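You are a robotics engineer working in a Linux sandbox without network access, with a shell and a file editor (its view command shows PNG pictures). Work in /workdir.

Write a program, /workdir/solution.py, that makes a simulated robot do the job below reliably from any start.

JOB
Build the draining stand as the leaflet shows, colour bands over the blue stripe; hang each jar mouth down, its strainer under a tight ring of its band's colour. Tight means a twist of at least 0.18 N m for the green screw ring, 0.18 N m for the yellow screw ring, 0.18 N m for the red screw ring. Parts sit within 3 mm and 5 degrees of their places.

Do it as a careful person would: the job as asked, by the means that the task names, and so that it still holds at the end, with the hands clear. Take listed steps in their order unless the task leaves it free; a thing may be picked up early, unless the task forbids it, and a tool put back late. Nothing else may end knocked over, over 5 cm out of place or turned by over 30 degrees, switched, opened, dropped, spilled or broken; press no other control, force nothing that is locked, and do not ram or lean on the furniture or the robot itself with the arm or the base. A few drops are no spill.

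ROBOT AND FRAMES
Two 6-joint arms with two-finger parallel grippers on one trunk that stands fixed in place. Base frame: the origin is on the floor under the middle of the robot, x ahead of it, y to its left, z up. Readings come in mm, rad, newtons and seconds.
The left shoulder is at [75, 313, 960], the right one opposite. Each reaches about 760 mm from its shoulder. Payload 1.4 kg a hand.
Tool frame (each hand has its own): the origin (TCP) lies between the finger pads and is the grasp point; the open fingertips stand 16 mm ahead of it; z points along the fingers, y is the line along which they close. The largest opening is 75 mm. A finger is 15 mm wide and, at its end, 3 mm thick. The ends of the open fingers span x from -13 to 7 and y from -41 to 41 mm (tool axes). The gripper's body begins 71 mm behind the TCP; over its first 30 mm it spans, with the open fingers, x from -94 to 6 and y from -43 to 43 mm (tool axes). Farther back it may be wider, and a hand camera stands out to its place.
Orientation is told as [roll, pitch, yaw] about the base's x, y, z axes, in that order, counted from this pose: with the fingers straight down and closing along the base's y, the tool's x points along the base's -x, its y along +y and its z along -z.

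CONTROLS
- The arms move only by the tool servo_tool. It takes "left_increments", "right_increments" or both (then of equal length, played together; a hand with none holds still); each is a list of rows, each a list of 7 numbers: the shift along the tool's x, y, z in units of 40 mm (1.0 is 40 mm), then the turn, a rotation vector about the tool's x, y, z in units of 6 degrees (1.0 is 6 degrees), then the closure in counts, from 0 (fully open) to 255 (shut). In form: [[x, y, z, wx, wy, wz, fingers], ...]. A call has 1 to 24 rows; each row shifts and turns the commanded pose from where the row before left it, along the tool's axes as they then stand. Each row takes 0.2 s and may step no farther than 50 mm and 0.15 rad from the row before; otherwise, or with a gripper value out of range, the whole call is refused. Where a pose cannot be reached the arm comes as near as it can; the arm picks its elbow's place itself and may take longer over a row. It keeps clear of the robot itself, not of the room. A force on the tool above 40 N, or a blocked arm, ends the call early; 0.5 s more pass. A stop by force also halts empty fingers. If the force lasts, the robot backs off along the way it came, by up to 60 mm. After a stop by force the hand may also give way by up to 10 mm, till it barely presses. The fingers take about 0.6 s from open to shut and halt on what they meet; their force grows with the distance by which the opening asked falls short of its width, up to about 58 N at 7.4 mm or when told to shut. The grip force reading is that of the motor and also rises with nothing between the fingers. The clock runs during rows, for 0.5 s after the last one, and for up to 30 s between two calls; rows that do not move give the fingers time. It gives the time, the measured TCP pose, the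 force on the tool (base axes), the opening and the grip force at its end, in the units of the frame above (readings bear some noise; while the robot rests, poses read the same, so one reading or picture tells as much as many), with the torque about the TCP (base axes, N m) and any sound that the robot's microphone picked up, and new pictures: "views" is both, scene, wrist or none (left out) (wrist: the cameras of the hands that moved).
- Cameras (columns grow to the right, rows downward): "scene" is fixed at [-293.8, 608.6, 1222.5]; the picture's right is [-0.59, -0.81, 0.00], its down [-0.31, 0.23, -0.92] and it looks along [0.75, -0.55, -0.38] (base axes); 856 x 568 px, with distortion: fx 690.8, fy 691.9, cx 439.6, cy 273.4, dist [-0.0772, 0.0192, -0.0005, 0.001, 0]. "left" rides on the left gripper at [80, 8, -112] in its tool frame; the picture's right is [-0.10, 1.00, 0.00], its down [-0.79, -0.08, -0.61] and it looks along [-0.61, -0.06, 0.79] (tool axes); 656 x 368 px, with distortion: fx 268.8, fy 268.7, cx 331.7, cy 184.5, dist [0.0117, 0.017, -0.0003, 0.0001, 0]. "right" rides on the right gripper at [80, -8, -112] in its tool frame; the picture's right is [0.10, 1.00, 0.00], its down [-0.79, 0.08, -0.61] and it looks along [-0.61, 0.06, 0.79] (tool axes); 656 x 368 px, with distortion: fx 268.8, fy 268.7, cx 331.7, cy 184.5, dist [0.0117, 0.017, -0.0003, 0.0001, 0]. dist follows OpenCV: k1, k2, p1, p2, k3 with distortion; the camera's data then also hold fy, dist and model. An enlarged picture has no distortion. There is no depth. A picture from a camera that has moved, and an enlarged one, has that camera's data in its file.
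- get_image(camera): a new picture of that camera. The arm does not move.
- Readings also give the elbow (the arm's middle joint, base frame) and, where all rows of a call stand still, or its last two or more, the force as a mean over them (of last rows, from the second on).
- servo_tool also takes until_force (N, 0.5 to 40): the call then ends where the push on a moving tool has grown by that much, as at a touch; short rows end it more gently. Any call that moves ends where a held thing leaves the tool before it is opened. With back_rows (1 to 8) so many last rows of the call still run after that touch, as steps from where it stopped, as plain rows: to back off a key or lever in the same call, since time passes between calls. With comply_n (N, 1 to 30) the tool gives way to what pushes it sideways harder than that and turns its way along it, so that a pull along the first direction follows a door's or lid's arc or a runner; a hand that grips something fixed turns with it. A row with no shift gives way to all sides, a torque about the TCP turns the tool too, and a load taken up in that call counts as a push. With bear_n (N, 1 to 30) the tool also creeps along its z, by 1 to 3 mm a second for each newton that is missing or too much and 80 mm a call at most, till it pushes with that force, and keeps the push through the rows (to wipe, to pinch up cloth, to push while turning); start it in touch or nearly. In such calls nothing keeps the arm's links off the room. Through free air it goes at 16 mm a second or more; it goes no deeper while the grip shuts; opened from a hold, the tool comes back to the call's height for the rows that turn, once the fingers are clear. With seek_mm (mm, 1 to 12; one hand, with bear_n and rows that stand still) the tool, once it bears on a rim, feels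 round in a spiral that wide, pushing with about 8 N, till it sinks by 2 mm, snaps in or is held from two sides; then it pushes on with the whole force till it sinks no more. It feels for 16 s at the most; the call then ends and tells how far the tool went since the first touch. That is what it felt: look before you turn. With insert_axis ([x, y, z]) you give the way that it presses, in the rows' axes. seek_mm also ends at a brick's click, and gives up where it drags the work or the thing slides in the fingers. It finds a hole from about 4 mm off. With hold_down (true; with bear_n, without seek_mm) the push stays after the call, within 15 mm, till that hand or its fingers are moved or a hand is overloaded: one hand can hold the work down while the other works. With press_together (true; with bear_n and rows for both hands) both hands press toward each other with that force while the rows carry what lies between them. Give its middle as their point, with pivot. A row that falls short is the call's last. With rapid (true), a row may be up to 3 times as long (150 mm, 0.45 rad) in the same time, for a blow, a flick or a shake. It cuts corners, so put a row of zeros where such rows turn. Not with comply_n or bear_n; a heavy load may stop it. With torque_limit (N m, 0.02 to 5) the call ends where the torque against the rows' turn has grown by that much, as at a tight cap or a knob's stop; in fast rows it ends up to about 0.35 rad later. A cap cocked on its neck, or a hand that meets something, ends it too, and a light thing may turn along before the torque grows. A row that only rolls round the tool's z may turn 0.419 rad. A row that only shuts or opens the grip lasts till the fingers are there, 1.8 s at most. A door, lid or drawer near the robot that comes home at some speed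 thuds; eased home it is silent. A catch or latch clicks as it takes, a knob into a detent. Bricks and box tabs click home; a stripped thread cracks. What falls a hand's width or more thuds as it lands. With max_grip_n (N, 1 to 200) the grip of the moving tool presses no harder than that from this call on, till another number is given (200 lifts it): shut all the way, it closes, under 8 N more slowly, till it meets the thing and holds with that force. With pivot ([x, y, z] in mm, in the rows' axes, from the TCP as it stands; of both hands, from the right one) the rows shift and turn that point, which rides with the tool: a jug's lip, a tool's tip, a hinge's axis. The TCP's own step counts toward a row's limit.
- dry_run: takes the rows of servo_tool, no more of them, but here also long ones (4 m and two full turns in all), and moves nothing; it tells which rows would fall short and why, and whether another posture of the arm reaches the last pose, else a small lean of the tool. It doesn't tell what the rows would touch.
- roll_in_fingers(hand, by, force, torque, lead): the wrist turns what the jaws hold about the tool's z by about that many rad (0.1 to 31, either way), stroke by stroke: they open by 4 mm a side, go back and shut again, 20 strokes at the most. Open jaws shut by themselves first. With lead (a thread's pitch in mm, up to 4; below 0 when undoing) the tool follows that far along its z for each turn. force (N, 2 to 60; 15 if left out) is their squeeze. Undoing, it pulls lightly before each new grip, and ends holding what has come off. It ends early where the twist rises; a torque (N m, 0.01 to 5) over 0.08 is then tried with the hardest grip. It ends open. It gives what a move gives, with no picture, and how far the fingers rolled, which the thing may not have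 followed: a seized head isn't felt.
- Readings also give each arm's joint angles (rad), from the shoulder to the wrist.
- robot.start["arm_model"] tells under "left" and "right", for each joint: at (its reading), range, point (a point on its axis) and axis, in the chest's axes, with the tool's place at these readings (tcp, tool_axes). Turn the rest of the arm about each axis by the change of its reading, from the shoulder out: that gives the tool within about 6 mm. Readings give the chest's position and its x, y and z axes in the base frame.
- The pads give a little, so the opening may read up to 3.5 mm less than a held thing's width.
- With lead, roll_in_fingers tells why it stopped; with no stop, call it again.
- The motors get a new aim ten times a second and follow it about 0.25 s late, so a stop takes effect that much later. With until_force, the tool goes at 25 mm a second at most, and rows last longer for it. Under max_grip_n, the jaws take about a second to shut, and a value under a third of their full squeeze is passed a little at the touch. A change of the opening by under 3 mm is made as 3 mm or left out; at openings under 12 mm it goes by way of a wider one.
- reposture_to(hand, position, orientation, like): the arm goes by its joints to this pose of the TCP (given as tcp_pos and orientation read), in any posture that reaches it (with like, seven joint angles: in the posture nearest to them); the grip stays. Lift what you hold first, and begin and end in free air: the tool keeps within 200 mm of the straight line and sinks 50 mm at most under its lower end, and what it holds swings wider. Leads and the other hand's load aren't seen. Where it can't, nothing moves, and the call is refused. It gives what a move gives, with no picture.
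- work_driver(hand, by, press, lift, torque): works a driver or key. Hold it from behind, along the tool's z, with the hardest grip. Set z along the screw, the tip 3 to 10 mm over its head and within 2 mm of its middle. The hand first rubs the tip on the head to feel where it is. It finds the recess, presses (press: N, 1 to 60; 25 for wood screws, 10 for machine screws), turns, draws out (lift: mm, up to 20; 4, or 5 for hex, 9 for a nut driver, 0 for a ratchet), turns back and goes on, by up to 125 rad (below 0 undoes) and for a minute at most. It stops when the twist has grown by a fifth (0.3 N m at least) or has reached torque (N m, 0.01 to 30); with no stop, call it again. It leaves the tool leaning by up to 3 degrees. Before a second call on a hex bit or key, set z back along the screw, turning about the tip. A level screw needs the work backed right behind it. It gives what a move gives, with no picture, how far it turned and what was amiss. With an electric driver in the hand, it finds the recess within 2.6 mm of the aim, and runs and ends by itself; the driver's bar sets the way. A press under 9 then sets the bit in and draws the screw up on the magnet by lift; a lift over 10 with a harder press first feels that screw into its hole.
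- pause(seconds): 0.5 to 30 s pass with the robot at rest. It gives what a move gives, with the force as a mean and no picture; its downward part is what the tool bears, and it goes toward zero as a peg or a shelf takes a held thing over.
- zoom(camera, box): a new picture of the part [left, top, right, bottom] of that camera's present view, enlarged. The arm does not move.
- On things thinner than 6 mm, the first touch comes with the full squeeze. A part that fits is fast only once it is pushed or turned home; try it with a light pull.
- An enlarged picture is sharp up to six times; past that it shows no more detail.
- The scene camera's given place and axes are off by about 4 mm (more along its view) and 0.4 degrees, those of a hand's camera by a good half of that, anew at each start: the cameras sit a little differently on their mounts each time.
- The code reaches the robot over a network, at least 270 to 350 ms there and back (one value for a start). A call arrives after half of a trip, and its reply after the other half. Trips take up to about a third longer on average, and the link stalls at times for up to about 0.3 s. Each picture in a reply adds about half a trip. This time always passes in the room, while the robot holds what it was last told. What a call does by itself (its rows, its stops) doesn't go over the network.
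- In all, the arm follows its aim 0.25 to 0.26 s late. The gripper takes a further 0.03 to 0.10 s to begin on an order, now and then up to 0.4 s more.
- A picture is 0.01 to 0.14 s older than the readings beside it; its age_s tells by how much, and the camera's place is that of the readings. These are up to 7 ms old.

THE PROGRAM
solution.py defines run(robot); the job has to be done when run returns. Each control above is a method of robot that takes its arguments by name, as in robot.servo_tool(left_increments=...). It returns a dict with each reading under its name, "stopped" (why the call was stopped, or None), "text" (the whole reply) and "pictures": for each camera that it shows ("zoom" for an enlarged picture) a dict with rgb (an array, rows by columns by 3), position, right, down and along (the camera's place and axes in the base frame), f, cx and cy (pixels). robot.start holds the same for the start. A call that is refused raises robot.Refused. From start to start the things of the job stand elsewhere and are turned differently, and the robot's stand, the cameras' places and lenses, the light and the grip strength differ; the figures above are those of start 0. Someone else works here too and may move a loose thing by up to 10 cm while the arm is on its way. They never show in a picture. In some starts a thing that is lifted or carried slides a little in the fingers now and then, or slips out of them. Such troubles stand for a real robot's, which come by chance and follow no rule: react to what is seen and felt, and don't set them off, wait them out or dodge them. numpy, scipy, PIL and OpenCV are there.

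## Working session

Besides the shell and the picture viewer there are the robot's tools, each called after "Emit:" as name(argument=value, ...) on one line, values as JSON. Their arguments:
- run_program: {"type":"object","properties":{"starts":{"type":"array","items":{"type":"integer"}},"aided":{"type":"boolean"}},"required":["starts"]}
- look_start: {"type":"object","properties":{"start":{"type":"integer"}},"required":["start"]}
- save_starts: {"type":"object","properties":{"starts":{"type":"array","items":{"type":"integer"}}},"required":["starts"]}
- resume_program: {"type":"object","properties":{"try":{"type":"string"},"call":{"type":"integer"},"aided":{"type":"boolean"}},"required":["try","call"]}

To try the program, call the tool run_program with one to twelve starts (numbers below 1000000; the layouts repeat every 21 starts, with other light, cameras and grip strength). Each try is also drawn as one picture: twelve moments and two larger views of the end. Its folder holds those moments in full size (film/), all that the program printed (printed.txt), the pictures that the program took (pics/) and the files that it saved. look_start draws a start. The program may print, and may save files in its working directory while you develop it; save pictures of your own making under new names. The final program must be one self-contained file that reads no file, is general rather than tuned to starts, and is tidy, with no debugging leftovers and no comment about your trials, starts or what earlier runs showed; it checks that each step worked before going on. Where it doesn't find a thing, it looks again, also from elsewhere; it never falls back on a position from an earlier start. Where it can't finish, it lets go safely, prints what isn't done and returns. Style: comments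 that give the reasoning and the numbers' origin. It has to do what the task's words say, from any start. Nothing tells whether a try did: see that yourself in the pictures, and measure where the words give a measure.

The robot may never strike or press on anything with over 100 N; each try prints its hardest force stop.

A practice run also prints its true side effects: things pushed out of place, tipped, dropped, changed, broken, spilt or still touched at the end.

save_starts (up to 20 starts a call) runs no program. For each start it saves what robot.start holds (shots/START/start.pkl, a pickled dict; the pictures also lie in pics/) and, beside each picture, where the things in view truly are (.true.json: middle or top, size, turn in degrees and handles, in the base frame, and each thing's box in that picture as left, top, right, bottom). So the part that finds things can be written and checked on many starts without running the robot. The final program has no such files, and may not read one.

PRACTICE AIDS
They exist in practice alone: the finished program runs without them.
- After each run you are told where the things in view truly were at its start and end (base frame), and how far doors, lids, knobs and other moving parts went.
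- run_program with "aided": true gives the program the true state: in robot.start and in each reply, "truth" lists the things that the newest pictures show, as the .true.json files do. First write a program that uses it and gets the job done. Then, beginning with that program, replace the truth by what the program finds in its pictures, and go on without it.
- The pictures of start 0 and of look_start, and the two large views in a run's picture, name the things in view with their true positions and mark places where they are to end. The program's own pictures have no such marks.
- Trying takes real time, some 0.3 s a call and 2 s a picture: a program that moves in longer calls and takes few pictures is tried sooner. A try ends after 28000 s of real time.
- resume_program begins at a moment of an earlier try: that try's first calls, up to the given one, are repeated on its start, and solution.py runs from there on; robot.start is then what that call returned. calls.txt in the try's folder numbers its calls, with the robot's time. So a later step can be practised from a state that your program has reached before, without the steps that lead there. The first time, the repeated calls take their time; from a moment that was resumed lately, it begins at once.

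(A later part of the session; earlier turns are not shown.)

```bash
cd /workdir/dev; cat src/95_job.py src/92_searching.py
```

```text
# ----------------------------------------------------------------------------------------------------------------
# The job. Every step starts from what is known to be done, so after a mishap it is simply begun again.
# ----------------------------------------------------------------------------------------------------------------

STROKE = 180 * DEG  # what the wrist can roll in one go, with room to spare
PITCH = 4.0  # of the jars' thread; a ring that lies loose on the neck is home after a turn and a third
LOOSE_RING = RING_HOME + 1.3 * PITCH
ON_RING = pose(9 * UP, DOWN)  # the tool on a ring's axis, with the finger tips level with the ring's lower edge
BY_THE_RING = Grips("capped jar", pose(RING_HOME * UP) @ ON_RING[None], *np.array([[46.0], [60.0], [0.0]]))
TIGHT = 0.33  # N m: the 0.18 that is asked for, the 0.1 that the readings may be off by, and a margin
ATTEMPTS, ROUNDS = 7, 3  # for each step, and for the whole job


def sits(thing, T):
    """Whether a part is at T. A close fit keeps it within 2 mm, and one that hasn't gone in is 8 mm high or more.
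    Only a ring that has been screwed on can truly be too low."""
    change = difference(nearest(twins(thing.kind, T, 2), thing.pose), thing.pose)
    off = norm([change[0], change[1], max(change[2], -change[2] / 3)])
    return not thing.holder and off < SEATED and norm(change[3:]) < 5 * DEG


def stroke_start(arm, ring_pose, things):
    """The tool's pose on a ring from which the arm can roll through a whole stroke and lift the jar, or None."""
    tools = ring_pose @ ON_RING @ turn(2, np.arange(0, 360, 10) * DEG)
    angles = arm.angles_for(np.array([tools, shifted(tools, RISE * UP)]))
    room = gaps(arm, np.nan_to_num(angles[0]), 60, things).min(-1)
    ease = np.minimum(leeway(angles).min(0), (room - 8) * DEG)
    ease = np.min([np.roll(ease, -k) for k in range(round(STROKE / DEG / 10) + 1)], 0)
    return tools[ease.argmax()] if ease.max() > 2 * DEG else None


def rolling(arm, angles):
    """Aims that roll the tool about its axis by each of the angles and follow the thread meanwhile."""
    tools = arm.tool() @ pose(np.outer(np.r_[0, angles], UP) * PITCH / (2 * np.pi)) @ turn(2, np.r_[0, angles])
    postures = arm.angles_for(tools)
    return arm.aim + postures[1:] - postures[0]


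class Job(Searcher):
    def __init__(self, robot):
        super().__init__(robot)
        self.tight = set()  # the colours of the rings that have been tightened
        self.screwer = None  # the arm that turns the rings; the other one holds the jar then, and hangs it

    def take_stock(self):
        """Calibrates the arms and finds the parts. Returns the views."""
        views = self.survey()
        self.estimate, self.table = first_estimate(self.arms, views)
        for thing in self.things[:]:
            self.orient(thing, views)
            if thing.kind in ("leg", "bar"):
                self.estimate.add(Thing("holder" if thing.kind == "leg" else "trestles", thing.pose), LEVEL)
        return views

    def look_closer(self, views):
        """Looks from nearby for the parts that the survey has left in doubt."""
        for kind, colour, count in PARTS:
            for _ in range(count - len(self.known(kind, colour)) if kind in GRIPS else 0):
                look = colour or LOOKS[kind]
                thing = self.seek(kind, look, views, WHOLE_TABLE, self.things) or self.hunt(kind, look, DISTRICTS, self.things)
                if thing:
                    self.estimate.add(thing, uncertainty_of(thing, self.things))

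    def effort(self, thing, obstacles):
        return -1 if thing.holder else min(usable(arm, GRIPS[thing.kind], thing.pose, obstacles).cost() for arm in self.arms.values())

    def clear_site(self):
        """Sets the parts aside that the finished stand would put out of reach."""
        dish = self.part("dish")
        stand = [Thing("bar", dish.pose @ pose(BAR_HEIGHT * UP))]
        stand += [Thing("capped jar", stand[0].pose @ pose((x, 0, BAR_HALF + JAR_SHOULDER), DOWN)) for x in HOLES]
        fixed = [thing for thing in self.things if thing.kind not in GRIPS]
        for thing in self.known("jar") + self.known("strainer") + self.known("ring"):
            if thing.holder:
                self.stow(thing.holder)
            elif dish.distance(thing.pose[:3, 3]) < 200 and self.effort(thing, fixed + stand) > max(self.effort(thing, fixed), 1) + 0.5:
                takes = {arm: usable(arm, GRIPS[thing.kind], thing.pose, self.besides(thing)) for arm in self.arms.values()}
                _, arm, grips, T = self.staging(thing, takes, {arm: GRIPS[thing.kind] for arm in takes})
                if arm:
                    self.pick(arm, thing, grips)
                    self.put(thing, Goal(lambda: T))

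    def known(self, kind, colour=None):
        return [thing for thing in self.estimate.all(kind) if not colour or colour in thing.colour]

    def part(self, kind, colour=None, taken=()):
        """A part of this kind: the one that is in hand, or else the easiest to take. It is hunted if none is known."""
        options = [thing for thing in self.known(kind, colour) if thing not in taken]
        if not options:
            thing = self.hunt(kind, colour or LOOKS[kind], DISTRICTS, self.things)
            if not thing:
                raise Missing(f"no {colour + ' ' if colour else ''}{kind} can be found")
            self.estimate.add(thing, uncertainty_of(thing, self.things))
            return thing
        return min(options, key=lambda thing: self.effort(thing, self.besides(thing))) if options[1:] else options[0]

    def part_at(self, kind, goal):
        """The part of this kind that is at the goal or nearly so, or None."""
        return next((thing for thing in self.known(kind) if goal.beside(thing)), None)

    def confirm(self, thing, goal):
        """Whether a part sits at its goal. One that seems a little off may only have been seen badly, so it is
        looked at from two sides before it is touched."""
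        if goal.beside(thing) and not sits(thing, goal.place()):
            views = self.views_of(carry(thing.pose, thing.shape.corners), (170, 330))
            for host in goal.hosts:
                with contextlib.suppress(Lost):  # the part may well hide it
                    self.recognise(host, views)
            self.recognise(thing, views)
        return sits(thing, goal.place())

    def seat(self, thing, goal):
        """Brings a part to its goal, unless it is there. From then on its height and its upright axis are known,
        but for a ring's, which depend on how its thread meets the jar's."""
        if not self.confirm(thing, goal):
            self.put(thing, goal)
            if not self.confirm(thing, goal):
                raise Mishap(f"the {thing.kind} doesn't sit in its place")
        thing.base, T = goal.base, goal.place()
        if thing.kind != "ring":
            thing.seat = inverse(thing.base.pose) @ T
            self.relocate(thing, swung(pose([*thing.pose[:2, 3], T[2, 3]], thing.pose[:3, :3]), T[:3, 2]), None, SETTLED)
        return thing

    def laid_bar(self):
        """The bar if it lies on the stand, else None."""
        return next((bar for bar in self.known("bar")
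                     if bar.base and bar.seat is not None and laid_flat(bar, self.things) is not None), None)

    def build_stand(self):
        """Stands both legs in the dish's sockets and lays the bar on them. The bar's frame has the bands on the same
        side as the dish's frame has the stripe, so it only has to be laid parallel."""
        if self.laid_bar():
            return
        dish = self.part("dish")
        sockets = [Goal(lambda x=x: dish.pose @ pose((x, 0, SOCKET_FLOOR + LEG_HALF)), [dish],
                        lambda x=x: carry(dish.pose, rectangle(6, 26, SOCKET_TOP, x, step=12)[:, :3]),
                        SOCKET_TOP - SOCKET_FLOOR) for x in ENDS]
        legs = []
        for goal in sockets:
            taken = [self.part_at("leg", socket) for socket in sockets]
            legs.append(self.seat(self.part_at("leg", goal) or self.part("leg", taken=taken), goal))
        if not all(self.confirm(leg, goal) for leg, goal in zip(legs, sockets)):
            raise Mishap("a leg has left its socket")

        def on_legs():
            a, b = (leg.pose[:2, 3] for leg in legs)
            return pose([*(a + b) / 2, TABLE + BAR_HEIGHT]) @ turn(2, np.arctan2(*(b - a)[::-1]))

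        def tenons():
            return np.vstack([carry(leg.pose, rectangle(3.5, 12, LEG_HALF, step=8)[:, :3]) for leg in legs])

        self.seat(self.part("bar"), Goal(on_legs, legs, tenons, LEG_HALF - LEG_SHOULDER))

    def hole(self, bar, colour):
        """The goal of the jar whose ring has this colour."""
        x = self.holes[colour]
        return Goal(lambda: bar.pose @ pose((x, 0, BAR_HALF + JAR_SHOULDER), DOWN), [bar],
                    lambda: carry(bar.pose, circle(24.5, BAR_HALF, 8, x)[:, :3]), RING_HOME + RING_HALF - JAR_SHOULDER, 110)

    def hangs(self, bar, colour):
        return colour in self.tight and any(sits(jar, self.hole(bar, colour).place()) for jar in self.known("capped jar", colour))

    def hang_jar(self, colour):
        """Fits a jar with its strainer and ring while it stands upright, where both can be seen and lie still, and
        then hangs it by its shoulder in the hole by the ring's colour."""
        self.build_stand()
        bar = self.laid_bar()
        if self.hangs(bar, colour):
            return
        goal = self.hole(bar, colour)
        capped = self.known("capped jar", colour)
        wanted = {arm: usable(arm, GRIPS["capped jar"], goal.place(), self.besides(*capped), goal.rise)
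                  for arm in self.arms.values()}
        hanger = min(wanted, key=lambda arm: wanted[arm].cost() + norm(bar.pose[:3, 3] - FOOT[arm.hand]) / 100)
        self.screwer = self.other(hanger)
        jar = capped[0] if capped else self.cap_jar(colour)
        if colour not in self.tight:
            if jar.holder is not self.screwer or angle_between(jar.pose[:3, 2], -UP) > 8 * DEG:
                self.stand_for_work(jar)
                self.pick(self.screwer, jar, BY_THE_RING)
            self.hand_over(self.screwer, wanted[hanger], STROKE)
            self.tighten(jar)
            self.tight.add(colour)
            self.withdraw(self.screwer)
        self.seat(jar, goal)

    def workable(self, jar, T):
        """Whether a jar at T stands upright and firm, with room to wander while its ring is turned."""
        others = [thing for thing in self.besides(jar) if thing.base is not jar]
        level = np.ptp(ground(others, T[:3, 3] + circle(JAR_RADIUS + 8, 0, 16)[:, :3])) == 0
        return (T[2, 2] > 0.99 and level and self.table.distance(T[:3, 3]) < 10 - BRINK
                and stroke_start(self.screwer, T @ pose(LOOSE_RING * UP), others) is not None)

    def stand_for_work(self, jar):
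        """Stands a jar where the screwing arm has room for whole strokes, if it doesn't stand so already."""
        if jar.holder or not self.workable(jar, jar.pose):
            spots = free_spots(self.table, self.besides(jar), self.screwer, self.other(self.screwer), JAR_RADIUS + 12)
            places = [T for T in pose(np.reshape(spots, (-1, 3))) @ STANDING.pose if self.workable(jar, T)]
            if not places:
                raise Mishap("there is no room to work on a jar")
            self.put(jar, Goal(lambda: places[0]))
            if not self.workable(jar, jar.pose):
                raise Mishap("the jar doesn't stand where it was put")

    def cap_jar(self, colour):
        """Puts strainer and ring on a jar and starts the thread. Returns the three as one thing, in the screwing hand."""
        begun = [thing.base for thing in self.things if thing.base and thing.base.kind == "jar"]
        ready = [jar for jar in self.known("jar") if jar.holder or self.workable(jar, jar.pose)]
        jar = (begun + ready + [None])[0] or self.part("jar")
        self.stand_for_work(jar)

        def rim():
            return carry(jar.pose, circle(NECK_RADIUS, JAR_HALF, 8)[:, :3])

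        # The tips of slanting fingers meet the jar's rim when the strainer's plug is 4 mm in.
        goal = Goal(lambda: jar.pose @ pose((MESH_TOP - STRAINER_HALF) * UP), [jar], rim, 2 * STRAINER_HALF - FLANGE, drop=7)
        strainer = self.seat(self.part_at("strainer", goal) or self.part("strainer"), goal)
        ring = self.part("ring", colour)
        goal = Goal(lambda: jar.pose @ pose(LOOSE_RING * UP), [jar, strainer], rim, MESH_TOP + RING_HALF - LOOSE_RING)
        self.start_thread(jar, self.seat(ring, goal))
        capped = Thing("capped jar", pose([*ring.pose[:2, 3], jar.pose[2, 3]]), colour + " jade")
        for thing in (jar, strainer, ring):
            self.estimate.remove(thing)
        self.close_on(self.screwer, capped, 46)
        self.nudge(self.screwer, RISE * UP, 8)
        self.check_hold(self.screwer, self.look([self.screwer]))
        return capped

    def start_thread(self, jar, ring):
        """Two strokes, pressing with 5 N. The jar slips round on the table for part of each, but the ring takes
        more than half a turn of thread, which is enough to lift the jar by."""
        arm = self.screwer
        aimed = stroke_start(arm, pose(ring.pose[:3, 3]), [thing for thing in self.besides(jar) if thing.base is not jar])
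        if aimed is None:
            raise Mishap("there is no room to turn the ring")
        self.fingers(arm, BY_THE_RING.openings[0])
        self.travel(arm, arm.angles_for(shifted(aimed, RISE * UP)))
        if self.recognise(ring, self.look([arm])) > 12:
            raise Lost(ring)
        for stroke in range(2):
            if stroke:
                self.fingers(arm, BY_THE_RING.openings[0])
                self.move({arm: rolling(arm, np.linspace(0, -STROKE, 14)[1:])})
                self.recognise(ring, self.look([arm]))
            self.measure([arm], [ring], carry(ring.pose, ring.shape.corners))
            tool = pose([*ring.pose[:2, 3], jar.pose[2, 3] + LOOSE_RING - 1.5 * stroke + ON_RING[2, 3]], aimed[:3, :3])
            self.glide(arm, shifted(tool, 25 * UP * (not stroke)), 2)
            self.glide(arm, tool, 0.8, (0, 0, 12))
            self.fingers(arm, 0)
            arm.held_width = BY_THE_RING.widths[0]
            if not arm.holding():
                raise Lost(ring)
            between = inverse(arm.tool()) @ ring.pose
            aims = rolling(arm, np.linspace(0, STROKE, 24)[1:])
            self.move({arm: aims + lead_for(aims, -5 * UP)})
            self.relax(arm)
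            jar.pose = shifted(jar.pose, ((arm.tool() @ between)[:3, 3] - ring.pose[:3, 3]) * [1, 1, 0])
            ring.pose = pose([*(arm.tool() @ between)[:2, 3], ring.pose[2, 3] - 1.5])

    def twist(self):
        """The twist on the ring as each of the two hands reads it."""
        axis = self.screwer.tool()[:3, 2]
        return np.array([-self.screwer.torque @ axis, self.other(self.screwer).torque @ axis])

    def tighten(self, jar):
        """Screws the ring home while the other hand holds the jar. Once it is seated, the twist grows by 0.03 N m
        for each degree, so the last steps are short: the fingers would slip off at about 0.7 N m."""
        arm, turned = self.screwer, 0
        for _ in range(5):
            start, rolled = arm.tool(), 0
            while rolled < STROKE - 5 * DEG:
                step = min((10 if self.twist().mean() < 0.12 else 5) * DEG, STROKE - rolled)
                self.move({arm: rolling(arm, [step])})
                rolled += step
                if self.twist().mean() > TIGHT:
                    self.note(self.robot.pause(seconds=0.5))
                    self.trace("tight", (turned + rolled) / DEG, self.twist())
                    if self.twist().mean() > TIGHT and self.twist().min() > 0.8 * TIGHT:
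                        return
                if not all(hand.holding() for hand in self.arms.values()):
                    raise Mishap("a hand has slipped off the jar")
            turned += rolled
            self.relax(arm)
            self.fingers(arm, BY_THE_RING.openings[0])
            self.move({arm: rolling(arm, np.linspace(0, -rolled, 14)[1:])})
            self.check_hold(jar.holder, self.look(self.arms.values()))
            self.measure(self.arms.values(), [jar], carry(jar.place(), jar.shape.corners))
            self.glide(arm, nearest(twins(jar.kind, jar.place(), 2) @ BY_THE_RING.poses[0], start), 0.8, (0, 0, 12), 1)
            self.fingers(arm, 0)
        raise Mishap("the ring turns and turns without getting tight")

    def inspect(self):
        """Looks the stand over, so that whatever has got out of place since it was put is done again."""
        bar = self.laid_bar()
        if bar:
            things = [bar] + [jar for jar in self.known("capped jar") if bar.distance(jar.place()[:3, 3]) < 70]
            views = self.views_of(np.vstack([carry(thing.place(), thing.shape.corners) for thing in things]), (250, 400))
            if not views:
                raise Mishap("there is no way to look at the stand")
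            for thing in things:
                self.recognise(thing, views)

    def persist(self, step, *arguments):
        """Runs a step till it works. Returns None then, or else the last mishap. Whatever goes wrong, even in the
        reckoning, the hands are made safe before anything else is tried."""
        mishap = None
        for attempt in range(ATTEMPTS + 1):
            try:
                if mishap:
                    self.recover(mishap)
                if attempt == ATTEMPTS or isinstance(mishap, Missing):
                    break
                step(*arguments)
                return None
            except Exception as error:
                if str(error) != str(mishap):
                    print(f"{step.__name__}: {error}")
                mishap = error
        return mishap

    def finish(self):
        """Puts down whatever is still held and takes both hands clear."""
        self.free_hands()
        for arm in self.arms.values():
            self.fingers(arm, WIDEST)
            self.travel(arm, PARKED[arm.hand])

    def abandon(self):
        """The last resort for things that can't be put away: they go straight down onto whatever lies below."""
        for arm in self.arms.values():
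            if arm.held:
                lowest = carry(arm.held.place(), arm.held.shape.corners)[:, 2].min()
                self.sink(arm, shifted(arm.tool(), (TABLE - lowest) * UP), 0)
                self.let_go(arm, arm.held.place(), LOOSE)
        self.finish()

    def undone(self):
        bar = self.laid_bar()
        return ["the stand"] * (not bar) + [f"the {colour} jar" for colour in BANDS if not (bar and self.hangs(bar, colour))]

    def work(self):
        """Does the job, and returns what of it isn't done. Only what a last look has confirmed counts as done."""
        self.persist(self.look_closer, self.take_stock())
        self.persist(self.clear_site)
        undone = []
        for _ in range(ROUNDS):
            if not self.persist(self.build_stand):
                for colour in self.hanging_order(self.laid_bar()):
                    self.persist(self.hang_jar, colour)
            unseen = self.persist(self.inspect)
            undone = self.undone() + ["a last look at the stand"] * bool(unseen)
            if not undone:
                break
        if self.persist(self.finish) and self.persist(self.abandon):
            undone.append("taking the hands clear")
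        return undone

    def hanging_order(self, bar):
        """The hole farthest from the nearer arm comes first, so that the hand needn't reach over a jar."""
        foot = min(FOOT.values(), key=lambda foot: norm(bar.pose[:3, 3] - foot))
        return sorted(self.holes, key=lambda colour: -norm(carry(bar.pose, self.holes[colour] * X[None])[0] - foot))


def run(robot):
    try:
        undone = Job(robot).work()
    except (Mishap, robot.Refused) as error:  # only the survey isn't tried again, and the hands are empty during it
        undone = [f"the whole job, as the table couldn't be surveyed ({error})"]
    print("Not done: " + "; ".join(undone) if undone else "The stand is built and all three jars hang in it.")


# ----------------------------------------------------------------------------------------------------------------
# Getting over mishaps, and looking for what has been moved, dropped or not yet seen.
# ----------------------------------------------------------------------------------------------------------------

NEARBY = 170.0  # a thing may be moved by 100 mm, and one that falls bounces about as far
DISTRICTS = np.c_[tuple(grid((380, 640), (-520, -260, 0, 260, 520), (TABLE,)))]  # with NEARBY, they cover all in reach
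HINT = 0.18  # the agreement from which a doubtful find is worth a closer look


class Searcher(Handler):
    def views_of(self, marks, distances, enlarged=False):
        """Two views of the marks from different sides; by free hands, as far as there are any."""
        arms = sorted(self.arms.values(), key=lambda arm: (bool(arm.held), norm(marks.mean(0) - FOOT[arm.hand])))
        views, sight = [], None
        for arm in arms + arms[:1] * 2 + arms[1:]:
            other = self.other(arm)
            busy = [other.balls(other.angles, other.width, True)]
            angles = vantage(arm, marks, self.things, busy, self.random, distances, sight)
            if angles is not None and len(views) < 2:
                if not arm.held:
                    self.fingers(arm, WIDEST)
                if self.reach(arm, angles) or self.park(other) and self.reach(arm, angles):
                    views += self.look([arm], marks if enlarged else None)
                    sight = unit(marks.mean(0) - (arm.tool() @ arm.lens)[:3, 3])
        return views

    def seek(self, kind, colour, views, area, known):
        """Takes a closer look at whatever in the views, besides the known things, might be the one that is wanted.
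        Returns it, or None."""
        for hint, guess in find(kind, colour, views, self.table, known, area, 3):
            if hint > HINT:
                corners = carry(guess.pose, guess.shape.corners)
                close = self.views_of(np.vstack([corners + 1.5 * d for d in MARGINS]), (170, 330), True)
                spot = guess.pose[:2, 3] + np.array([[-25], [25]])
                fits = find(kind, colour, close, self.table, known, spot) if close else []
                self.trace("seek", kind, hint, guess.pose[:3, 3], [(m, t.pose[:3, 3]) for m, t in fits], views + close)
                if fits and convincing(*fits[0]):
                    return self.orient(fits[0][1], views + close)
        return None

    def orient(self, thing, views):
        if thing.kind == "dish":
            face_stripe(thing, views)
        elif thing.kind == "bar":
            self.holes = read_bands(thing, views)
        return thing

    def hunt(self, kind, colour, places, known):
        """Looks for a thing round each of the places in turn. Returns it, or None."""
        for place in places:
            views = self.views_of(circle(0.6 * NEARBY, TABLE, 8)[:, :3] + place * [1, 1, 0], (280, 460))
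            thing = views and self.seek(kind, colour, views, place[:2] + np.array([[-NEARBY], [NEARBY]]), known)
            if thing:
                return thing
        return None

    def find_again(self, thing):
        """Looks for a thing, first round its last place, which the arms keep clear of meanwhile. If it stays lost it
        is forgotten, with all that was fitted to it."""
        whole, last = [thing] + [part for part in self.things if part.base is thing], thing.pose[:3, 3]
        places = [last, *DISTRICTS[np.argsort(norm(DISTRICTS - last))[:4]]]
        found = self.hunt(thing.kind, thing.colour, places, self.besides(*whole))
        if found:
            thing.base = None
            self.relocate(thing, found.pose, None, uncertainty_of(found, self.besides(*whole)))
        elif thing.kind != "dish":  # it can't have gone far, and is only hard to see with the stand on it
            for part in whole:
                self.estimate.remove(part)

    def retreat(self, arm):
        """Draws a hand out of a tight place: upward or back along its fingers, whichever is freer."""
        def room(way):
            angles = arm.angles_for(pose(tool[:3, 3] + np.outer((0, 0.25, 0.6, 1), way), tool[:3, :3]))
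            return np.where(leeway(angles) > -3 * DEG, gaps(arm, np.nan_to_num(angles), arm.width, self.things, True).min(-1), -99)

        tool = arm.tool()
        way = max((RISE * UP, -RISE * tool[:3, 2]), key=lambda way: room(way).sum())
        if room(way)[0] < ROOM and room(way).min() > -99:
            self.nudge(arm, way, 8)

    def make_safe(self):
        """Stops pushing, sorts out which hand still holds what and draws both back. Returns what has slipped out."""
        self.note(self.robot.pause(seconds=1))
        arms, dropped = self.arms.values(), []
        for thing in {arm.held for arm in arms} - {None}:
            holders = [arm for arm in arms if arm.held is thing and arm.holding()]
            if not holders:
                self.relocate(thing, pose([*thing.place()[:2, 3], TABLE], thing.place()[:3, :3]), None, LOOSE)
                dropped.append(thing)
            elif thing.holder not in holders:
                self.relocate(thing, inverse(holders[0].tool()) @ thing.place(), holders[0], IN_HAND)
        for arm in arms:
            self.relax(arm)
            if arm.held and arm.held.holder is not arm:
                arm.held = None
        for arm in sorted(arms, key=lambda arm: bool(arm.held)):
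            if not arm.held and arm.closure == 255:
                self.fingers(arm, arm.width + 14)
            self.retreat(arm)
        return dropped

    def recover(self, mishap):
        for thing in self.make_safe():
            self.find_again(thing)
        if isinstance(mishap, Stuck):
            self.free_hands()
        thing = mishap.thing if isinstance(mishap, Lost) else None
        if thing in self.things and not thing.holder and not self.still_there(thing):
            if thing.base and not self.still_there(thing.base):  # it may have gone along with what it is fitted to
                self.find_again(thing.base)
                if thing not in self.things or self.still_there(thing):
                    return
            self.find_again(thing)

    def still_there(self, thing):
        try:
            self.recognise(thing, self.views_of(carry(thing.pose, thing.shape.corners), (170, 330)))
        except Lost:
            return False
        return True
```

```bash
cd /workdir/dev; cat src/90_handling.py
```

```text
# ----------------------------------------------------------------------------------------------------------------
# Handling things: looking, picking up, setting down and handing over.
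# ----------------------------------------------------------------------------------------------------------------

# Postures, in degrees, from which both cameras see the table from many sides while every joint takes very different
# angles, as the calibration needs. On the way between them the hands stay 130 mm above the table.
SURVEY = {
    "left": [(45, 10, 95, 70, 25, 75), (15, 10, 95, 65, -10, -20), (20, -15, 135, 30, 40, 65), (-40, -5, 130, 60, -50, 90),
             (-10, -10, 125, 50, -15, -45), (-25, 0, 115, 40, -5, -5), (-15, 30, 75, 75, 0, -60), (-15, 30, 60, 75, 25, 100)],
    "right": [(50, 5, 120, 10, 5, 35), (50, 30, 60, 75, 20, 20), (45, 25, 85, 70, 30, 85), (35, 20, 90, 65, -10, -105),
              (55, 0, 125, 55, 50, -75), (-15, 20, 105, 65, -40, 75), (-20, 10, 95, 70, -35, -45), (-20, 5, 110, 55, -15, -50)],
}
IN_HAND = np.r_[1.5, 0.4, 1.0, np.array([0.7, 2.0, 1.0]) * DEG]  # how sure a gripped part's pose is, in the tool's axes
TIPS = np.array([2.0, 0, 10])  # about where the pads touch a part
SLID = IN_HAND * [3, 2, 4, 1, 3, 1]  # how far it may have slid between the pads
SHOVED, ASKEW = spread(4, 0.7, 0.1, 1.5), spread(3, 3, 3, 3)  # how far off a thing that lies level may be, and any other
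AWKWARD = 2.5  # a grip's cost from which a detour is worth thinking of
MARGINS = np.array([(12, 12, -10), (-12, -12, -10), (12, -12, 30), (-12, 12, 30)])  # of an enlarged picture round a fit
TRIES = 1.3 * np.array([0 * X, 0 * X, X, -X, Y, -Y])  # where a part that doesn't go in is tried next
SEATED = 4.5  # heights are known no better than this while the arm bears on something
FITTED = spread(1.5, 1.5, 1.5, 1.5)  # how sure the pose of a part is that has been let go in its seat,
SETTLED = spread(1.5, 0.2, 0.15, 1.5)  # and that has then been seen to sit there
NUDGED = spread(1.0, 0.05, 0.02, 0.5)  # how much a thing may have been pushed since it was last seen


class Lost(Mishap):
    def __init__(self, thing):
        super().__init__(f"the {thing.kind} isn't where it was")
        self.thing = thing


class Stuck(Mishap):
    """The held part doesn't go into its seat, so it may not be held as it is thought to be."""


class Missing(Mishap):
    """A part that can't be found anywhere; trying again wouldn't help."""


class Goal:
    """Where a part is to go. place() tells its pose there, from where the hosts are now thought to be. It comes
    straight down from rise mm above; its last depth mm are a close fit, and mouth() tells points on that fit's rim.
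    Once it is less than drop mm short of its place, it goes the rest of the way by itself."""

    def __init__(self, place, hosts=(), mouth=None, depth=0.0, rise=RISE, drop=0.0):
        self.place, self.hosts, self.mouth, self.depth, self.rise = place, list(hosts), mouth, depth, rise
        self.drop = max(drop, depth / 2, SEATED)
        self.base = (self.hosts[0].base or self.hosts[0]) if self.hosts else None

    def beside(self, thing):
        return not thing.holder and norm((thing.pose - self.place())[:3, 3]) < 22


def displacement(thing, T):
    """How far T is from the thing's pose: in mm, with a turn counted at the thing's rim."""
    change = difference(thing.pose, T)
    turned = angle_between(thing.pose[:3, 2], T[:3, 2]) if thing.shape.round else norm(change[3:])
    return max(norm(change[:3]), turned * thing.shape.radius)


class Handler(Body):
    def __init__(self, robot):
        super().__init__(robot)
        self.random = np.random.default_rng(0)
        self.estimate = self.table = None
        self.holes = {}  # for each band's colour, the place of its hole along the bar

    @property
    def things(self):
        return self.estimate.things

    def besides(self, *left_out):
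        return [thing for thing in self.things if thing not in left_out]

    def survey(self):
        """Looks the table over with both hands' cameras, and returns the views."""
        shots = [(self.robot.start["pictures"], self.stances())]
        for postures in zip(*SURVEY.values()):
            self.follow({arm: [np.array(posture) * DEG] for arm, posture in zip(self.arms.values(), postures)})
            self.play({arm: [arm.aim] for arm in self.arms.values()}, views="wrist")
            shots.append((self.reply["pictures"], self.stances()))
        for hand, arm in self.arms.items():
            arm.white = white_of([pictures[hand] for pictures, _ in shots])
        return [View(pictures[hand], hand, stances) for pictures, stances in shots for hand in HANDS]

    def reach(self, arm, angles):
        """Goes to a posture if there is a free path to it. Returns whether it did."""
        # An empty hand keeps high where it can. A part is carried no higher than need be, as it may slip out.
        for unknown in ([UNKNOWN], [], [])[bool(arm.held):]:
            corners = plan_path(arm, angles, self.things + unknown, self.other(arm), self.random)
            if corners is not None:
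                self.follow({arm: corners[1:]})
                return True
        return False

    def park(self, arm):
        return np.abs(arm.angles - PARKED[arm.hand]).max() < 3 * DEG or self.reach(arm, PARKED[arm.hand])

    def travel(self, arm, angles):
        """Goes to a posture where the arm is to work. The other one first gets out of the way; if the two are crossed,
        this one has to make room for that."""
        other = self.other(arm)
        if not other.held and not self.park(other) and self.park(arm):
            self.park(other)
        if not self.reach(arm, angles):
            raise Mishap(f"the {arm.hand} arm finds no free path")

    def relocate(self, thing, T, holder, uncertainty):
        """Notes that a thing, with all that is fitted to it, is now at T; with a holder, T is in its tool's frame."""
        change = T @ inverse(thing.place())
        for part in self.things:
            if part.base is thing:
                part.pose, part.holder = change @ part.place(), holder
                self.estimate.add(part, FITTED)
        thing.pose, thing.holder = T, holder
        self.estimate.add(thing, uncertainty)

    def recognise(self, thing, views):
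        """Makes sure that the views show the thing about where it is thought to be, and follows it if it isn't quite
        there. Returns how far off it was."""
        others = self.besides(thing)

        def fit(T, wide, share, bonus):
            trial = Thing(thing.kind, T, thing.colour, thing.holder)
            sweep(trial, views, others, share * wide)
            return agreement(refine(trial, views, others, wide / 2, [(1.5, False)] * 2)) + bonus, trial

        level = not thing.holder and laid_flat(thing, self.things) is not None
        wide = SLID if thing.holder else SHOVED if level else ASKEW
        fits = [fit(thing.pose, wide, share, 0.1 - 0.03 * share) for share in (0.3, 0.6, 1)]
        best = max(merit for merit, _ in fits)
        if not thing.holder and best < 0.7:
            fits += fit_guess(thing.kind, thing.colour, thing.pose, views, others)
            if thing.base and level:  # it may have been lifted in its seat
                fits.append(fit(thing.pose, ASKEW, 1, -0.05))
        elif best < 0.55:  # it may have swivelled between the pads
            fits += [fit(pose(TIPS) @ turn(1, angle) @ pose(-TIPS) @ thing.pose, wide, 1, -0.05)
                     for angle in np.r_[-90:-10:15, 15:100:15] * DEG]
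        merit, trial = max(fits, key=lambda fit: fit[0])
        self.trace("recognise", thing, trial, merit, views)
        if not thing.holder and not convincing(merit, thing):
            raise Lost(thing)
        off = displacement(thing, trial.pose)
        if off > 1.2:
            trial.base, trial.seat = thing.base, thing.seat
            uncertainty = IN_HAND if thing.holder else uncertainty_of(trial, others)
            self.relocate(thing, trial.pose, thing.holder, uncertainty)
        return off

    def measure(self, arms, things, around):
        """Fits the things, and the arms' wobble, to pictures that are enlarged round the given points."""
        views = self.look(arms, around)
        for thing in things:
            self.estimate.loosen(thing, IN_HAND / 3 if thing.holder else NUDGED)
        seen = [Fix(sighting, self.things, spread(1.5, 1.5, 1, 1)) for sighting in sightings(views, things, self.things)]
        self.estimate.adjust(views, [seen] * 3)
        for hand, stance in views[0].stances.items():
            self.arms[hand].wobble = stance.wobble
        self.trace("measure", things, seen, views)

    def watch(self, arm, marks, tools):
        """Brings the other arm's camera to where it sees the marks while this arm goes through these tool poses.
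        Returns the arms whose cameras are then of use."""
        other = self.other(arm)
        busy = [arm.balls(arm.angles_for(T), arm.width) for T in tools]
        sight = unit(marks.mean(0) - (tools[-1] @ arm.lens)[:3, 3])
        angles = None if other.held else vantage(other, marks, self.things, busy, self.random, across=sight)
        if angles is None:
            return [arm]
        self.fingers(other, WIDEST)
        return [arm, other] if self.reach(other, angles) else [arm]

    def press(self, arm, sideways):
        """Bears straight down on the held part with 4 N, while a side force of so many N circles round three times.
        That lets it slide in where friction holds it on a chamfer."""
        k = np.arange(18)
        side = sideways * np.minimum(np.minimum(k, k[::-1]) / 3, 1)
        forces = np.c_[side * np.cos(k * np.pi / 3), side * np.sin(k * np.pi / 3), np.full(len(k), -4)]
        self.move({arm: arm.angles + lead_for(arm.angles, forces, arm.held.pose[:3, 3])})

    def sink(self, arm, T, depth):
        """Lowers the tool to T, or till it is stopped. Over the last depth mm the fit steers the part, and the arm
        doesn't. Returns how far above T it ended."""
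        heights, wiggles = [], [1, 2] if depth else []
        while True:
            change = difference(arm.tool(), T)
            heights.append(-change[2])
            steps = 2 if heights[-1] < depth + 3 else 3  # in free air, too, a sticking joint may swallow two steps
            if heights[-1] < 0.5:
                return heights[-1]
            if len(heights) > steps and heights[-1 - steps] - heights[-1] < 1.5:
                if heights[-1] < SEATED or heights[-1] > depth + 3 or not wiggles:
                    return heights[-1]
                self.press(arm, wiggles.pop(0))
                if -difference(arm.tool(), T)[2] < heights[-1] - 2:
                    heights = []
            else:
                change *= 0.6 * (heights[-1] > depth - 1)
                change[2] = -4
                self.nudge(arm, change, 4.1)

    def trace(self, *what):
        pass

    def close_on(self, arm, thing, width):
        """Shuts the fingers and makes sure that they hold something of the right width."""
        self.fingers(arm, 0)
        arm.held_width = width
        if not arm.holding():
            raise Lost(thing)
        arm.held, thing.base = thing, None
        self.relocate(thing, inverse(arm.tool()) @ thing.place(), arm, IN_HAND)

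    def pick(self, arm, thing, grips):
        """Picks a thing up by the best of the grips."""
        grips = usable(arm, grips, thing.pose, self.besides(thing))
        if not len(grips):
            raise Mishap(f"the {arm.hand} hand can't get at the {thing.kind}")
        grip = grips.best()
        aimed = thing.pose @ grip.poses
        self.trace("pick", arm.hand, thing.kind, grip.widths, grip.costs, np.degrees(np.arccos(-aimed[2, 2])))
        self.fingers(arm, grip.openings)
        self.travel(arm, arm.angles_for(shifted(aimed, RISE * UP)))
        corners = carry(thing.pose, thing.shape.corners)
        eyes = [arm] if laid_flat(thing, self.things) is not None else self.watch(arm, corners, [arm.tool(), aimed])
        if self.recognise(thing, self.look(eyes)) > 12:
            raise Mishap(f"the {thing.kind} has moved")
        self.measure(eyes, [thing], carry(thing.pose, thing.shape.corners))
        tool = nearest(twins(thing.kind, thing.pose, 2) @ grip.poses, aimed)
        self.glide(arm, shifted(tool, 0.7 * RISE * UP), 3)
        self.glide(arm, shifted(tool, 5 * UP), 1.5)
        self.glide(arm, tool, 0.8, (0, 0, 12))
        self.close_on(arm, thing, grip.widths)
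        self.nudge(arm, RISE * UP, 8)
        self.check_hold(arm, self.look([arm]))

    def check_hold(self, arm, views):
        """Makes sure that the hand still holds its thing much as it did, and sees just how."""
        if not arm.holding():
            raise Lost(arm.held)
        if self.recognise(arm.held, views) > 15:
            raise Mishap(f"the {arm.held.kind} has slid in the fingers")

    def let_go(self, arm, T, uncertainty):
        """Opens the fingers by 5 mm a side, once the arm no longer pushes, and goes straight up."""
        self.relax(arm)
        self.relocate(arm.held, T, None, uncertainty)
        arm.held = None
        self.fingers(arm, arm.held_width + 10)
        self.nudge(arm, 12 * UP, 6)
        self.nudge(arm, (RISE - 12) * UP)

    def hand_over(self, giver, grips, roll=0.0):
        """Has the other hand take hold of the giver's thing by one of the grips. The giver still holds it, too."""
        thing, taker = giver.held, self.other(giver)
        plan = plan_handover(giver, taker, grips, self.things, self.random, roll)
        if plan is None:
            raise Mishap(f"there is no way to pass the {thing.kind} on")
        posture, grip = plan
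        self.trace("handover", posture / DEG, grip.costs, grip.poses[:3, 2], grip.poses[:3, 3])
        self.travel(giver, posture)
        aimed = thing.place() @ grip.poses
        self.fingers(taker, grip.openings)
        self.travel(taker, taker.angles_for(aimed @ pose(-RISE * UP)))
        self.check_hold(giver, self.look([giver, taker]))
        for back, within in ((35, 2), (0, 0.8)):
            self.measure([giver, taker], [thing], carry(thing.place(), thing.shape.corners))
            tool = nearest(twins(thing.kind, thing.place(), 2) @ grip.poses, aimed)
            self.glide(taker, tool @ pose(-back * UP), within)
        self.close_on(taker, thing, grip.widths)

    def withdraw(self, giver):
        """Lets go of a thing that the other hand has taken over."""
        for arm in self.arms.values():
            self.relax(arm)
        giver.held = None
        self.fingers(giver, giver.held_width + 14)
        self.nudge(giver, -RISE * giver.tool()[:3, 2], 8)

    def staging(self, thing, takes, wanted):
        """The best way to put a thing down so that it can then be taken by a wanted grip: (cost, arm, grips, pose)."""
        others, best = self.besides(thing), (np.inf, None, None, None)
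        pairs = [(giver, taker, free_spots(self.table, others, taker, giver, thing.shape.radius))
                 for giver in takes for taker in wanted if len(takes[giver]) and len(wanted[taker])]
        for rank in range(4):
            for (giver, taker, spots), rest in itertools.product(pairs, thing.shape.rests):
                if rank < len(spots) and rest.risk < best[0]:
                    for spin in np.arange(0, rest.period + 1e-6, 45 * DEG)[:8]:
                        T = pose(spots[rank]) @ turn(2, spin) @ rest.pose
                        grips = usable(giver, takes[giver], T, others)
                        cost = rest.risk + grips.cost()
                        if cost < best[0]:
                            option = (cost + usable(taker, wanted[taker], T, others).cost(), giver, grips, T)
                            best = min(best, option, key=lambda way: way[0])
            if best[0] < AWKWARD:
                break
        return best

    def draw_in(self, thing):
        """Drags a thing nearer that no grip reaches. On its side the hand can lie flatter, and so reach 45 mm farther;
        the shut fingers' tips press on the thing's top with 4 N, and hold better there than it does on the table."""
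        arm = min(self.arms.values(), key=lambda arm: norm(thing.pose[:3, 3] - FOOT[arm.hand]))
        outward = (thing.pose[:3, 3] - FOOT[arm.hand]) * [1, 1, 0]
        pull = -unit(outward) * np.clip(norm(outward) - 650, 30, 90)
        side, tilt = grid((-90, 90), np.arange(40, 66, 2))
        axes = turn(2, np.arctan2(outward[1], outward[0])) @ turn(1, np.pi - tilt * DEG) @ turn(2, side * DEG)

        def tools():
            return pose([*thing.pose[:2, 3], carry(thing.pose, thing.shape.corners)[:, 2].max()]) @ axes @ pose((-2, 0, -16))

        ease = np.inf
        for offset in (0 * UP, pull, RISE * UP, pull + RISE * UP):
            angles = arm.angles_for(shifted(tools(), offset))
            room = gaps(arm, np.nan_to_num(angles), 0, self.besides(thing)).min(-1)
            ease = np.minimum(ease, np.minimum(leeway(angles) / DEG, room - 2))
        best = ease.argmax()
        if ease[best] < 0 or norm(outward) < 600:
            raise Mishap(f"the {thing.kind} is out of reach")
        self.fingers(arm, 2)
        self.travel(arm, arm.angles_for(shifted(tools()[best], RISE * UP)))
        if self.recognise(thing, self.look([arm])) > 12:
            raise Mishap(f"the {thing.kind} has moved")
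        self.glide(arm, shifted(tools()[best], 15 * UP), 2)
        self.glide(arm, shifted(tools()[best], 2 * UP), 2)
        aims = self.line_to(arm, pull - 2 * UP, 5)
        aims = np.vstack([[arm.aim] * 5, aims])
        self.move({arm: aims + lead_for(aims, np.minimum(np.arange(1, len(aims) + 1), 4)[:, None] * -UP)})
        self.relax(arm)
        self.nudge(arm, RISE * UP)
        self.relocate(thing, shifted(thing.pose, pull), None, LEVEL)
        self.recognise(thing, self.look([arm]))

    def stow(self, arm):
        """Frees a hand by putting what it holds down on the bare table."""
        thing = arm.held
        T = self.staging(thing, {arm: grip_in_use(arm)}, {arm: GRIPS[thing.kind]})[3]
        if T is None:
            self.hand_over(arm, GRIPS[thing.kind])
            self.withdraw(arm)
            raise Mishap(f"the {thing.kind} can't be put down from that grip")
        self.put(thing, Goal(lambda: T))

    def free_hands(self, but=None):
        for arm in self.arms.values():
            if arm.held not in (None, but):
                self.stow(arm)

    def fetch(self, thing, goal):
        """Gets a part into a hand by a grip that suits its goal: at once if that can be done well, else by putting it
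        down elsewhere first, else by passing it to the other hand. Returns the tool's pose at the goal."""
        others, arms, wanted = self.besides(thing), self.arms.values(), {}
        self.free_hands(but=thing)
        for _ in range(6):
            if thing.holder:
                takes = {thing.holder: grip_in_use(thing.holder)}
                grips = usable(thing.holder, takes[thing.holder], goal.place(), others, goal.rise)
                if len(grips):
                    return goal.place() @ grips.best().poses
            wanted = wanted or {arm: usable(arm, GRIPS[thing.kind], goal.place(), others, goal.rise) for arm in arms}
            cost = np.inf
            if not thing.holder:
                cost, arm = min(((usable(arm, wanted[arm], thing.pose, others).cost(), arm) for arm in arms),
                                key=lambda way: way[0])
                if cost < AWKWARD:
                    self.pick(arm, thing, wanted[arm])
                    continue
                takes = {arm: usable(arm, GRIPS[thing.kind], thing.pose, others) for arm in arms}
            detour, giver, grips, T = self.staging(thing, takes, wanted)
            self.trace("ways", cost, detour)
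            if cost < detour + 0.5:
                self.pick(arm, thing, wanted[arm])
            elif giver:
                if not thing.holder:
                    self.pick(giver, thing, grips)
                self.put(thing, Goal(lambda: T))
            else:
                giver = min(takes, key=lambda arm: takes[arm].cost())
                if not len(takes[giver]):
                    self.draw_in(thing)
                    continue
                if not thing.holder:
                    self.pick(giver, thing, takes[giver])
                self.hand_over(giver, wanted[self.other(giver)])
                self.withdraw(giver)
        raise Mishap(f"there is no way to take the {thing.kind} to its place")

    def put(self, thing, goal):
        """Takes a part to its goal and lets go of it there."""
        aimed = self.fetch(thing, goal)
        arm = thing.holder

        def tool():
            return nearest(twins(thing.kind, goal.place(), 2) @ inverse(thing.pose), aimed)

        self.travel(arm, arm.angles_for(shifted(aimed, goal.rise * UP)))
        eyes = self.watch(arm, goal.mouth(), [arm.tool(), aimed]) if goal.hosts else [arm]
        views = self.look(eyes)
        self.check_hold(arm, views)
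        for host in goal.hosts:
            if self.recognise(host, views) > 12:
                raise Mishap(f"the {host.kind} has moved")
        for offset in TRIES:
            for height, within in ((goal.depth + 14, 1.5), (goal.depth + 4, 0.8)):
                marks = goal.mouth() if goal.hosts else carry(thing.place(), thing.shape.corners)
                self.measure(eyes, [thing] + goal.hosts, np.vstack([marks + d for d in MARGINS]))
                self.trace("off", (difference(arm.tool(), tool()) * [1, 1, 1, 57, 57, 57]).round(1))
                self.glide(arm, shifted(tool(), height * UP + offset), within, thing.pose[:3, 3], 0.3)
            short = self.sink(arm, shifted(tool(), offset), goal.depth)
            self.trace("short", short)
            if short < goal.drop or not goal.hosts:
                break
            self.relax(arm)
            self.nudge(arm, 10 * UP)
        else:
            raise Stuck(f"the {thing.kind} doesn't go in")
        self.let_go(arm, goal.place(), FITTED if goal.hosts else spread(3, 0.15, 0.05, 3))
        thing.base, thing.seat = goal.base, None
        views = self.look(eyes)
        if self.recognise(thing, views) > 3 and thing.base:  # it may have taken its base along
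            self.recognise(thing.base, views)
            self.recognise(thing, views)
        self.measure(eyes, [thing] + goal.hosts, np.vstack([carry(thing.pose, thing.shape.corners) + d for d in MARGINS]))
        self.trace("placed", (difference(thing.pose, goal.place()) * [1, 1, 1, 57, 57, 57]).round(1))


def nearest(poses, T):
    change = difference(T, poses)
    return poses[(norm(change[:, :3]) + 100 * norm(change[:, 3:])).argmin()]
```

```bash
cd /workdir/dev; sed -n 1,200p src/30_shapes.py | grep -n "class Thing" ; grep -n "seat\|base" src/30_shapes.py; (timeout 550 python mock.py 1 8 15 2>&1 | cut -c1-1200) & (timeout 550 python mock.py 5 10 17 2>&1 | cut -c1-1200); wait
```

```text
1 39s 2647 L:leg6/0.3 L:leg24/0.3 L:bar18/0.3 R:str0/0.5 (inf 1.7) L:rin36/1.5 @380,-210/169 R:rin0/0.7 H0.2 | R:jar0/0.3 @395,-240/184 R:str0/0.5 L:rin48/1.0 H0.3 | | R:jar24/0.4 @395,-240/184 R:str0/0.5 R:rin30/0.8 H0.6 | | []
8 41s 2602 L:leg24/0.3 (inf 3.3) L:leg24/0.5 @410,585/94 L:leg54/1.5 L:bar24/0.3 R:str6/0.5 L:rin18/0.7 H0.3 | R:jar0/0.3 @380,-60/64 R:str0/0.5 L:rin12/0.7 H0.3 | | R:jar36/0.5 @440,-225/124 R:str0/0.5 R:rin30/0.9 H0.5 | | []
15 42s 2924 L:leg30/0.4 L:leg36/0.4 L:bar18/0.3 R:jar31/1.9 @395,-390/79 R:str24/0.6 (inf 1.6) L:rin24/1.4 @455,-105/139 R:rin0/0.7 H0.3 | R:jar0/0.3 @470,-165/154 R:str6/0.5 L:rin42/1.0 H0.2 | | L:jar48/0.6 @470,-165/154 R:str10/0.6 R:rin42/1.0 H0.3 | | []
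5 40s 2624 L:leg6/0.3 L:leg12/0.3 L:bar18/0.3 R:jar26/0.9 @380,-195/160 R:str0/0.5 L:rin36/0.9 H0.3 | R:jar0/0.3 @380,-210/160 R:str18/0.6 L:rin42/1.0 H0.3 | | L:jar36/2.0 @380,-180/160 R:str36/0.7 L:rin36/0.9 H0.4 | | []
10 40s 2684 L:leg12/0.3 L:leg30/0.4 L:bar18/0.3 R:jar0/0.3 @395,-270/121 R:str0/0.5 L:rin54/1.3 H0.4 | R:jar0/0.3 @410,-300/136 R:str0/0.5 R:rin54/1.6 H0.3 | | R:jar36/0.5 @395,-225/122 (inf inf) DRAW R:str48/0.9 L:rin42/1.2 H0.3 | | []
17 46s 2759 L:leg24/0.3 L:leg48/0.6 L:bar24/0.3 R:jar0/0.3 @380,-45/61 R:str6/0.5 L:rin12/0.7 H0.4 | L:jar60/0.9 @380,-45/61 R:str12/0.5 L:rin12/0.7 H0.4 | | (inf 2.8) R:jar48/2.3 @380,-45/61 L:jar48/0.5 @380,-45/61 R:str24/0.6 L:rin12/0.7 H0.3 | | []
```

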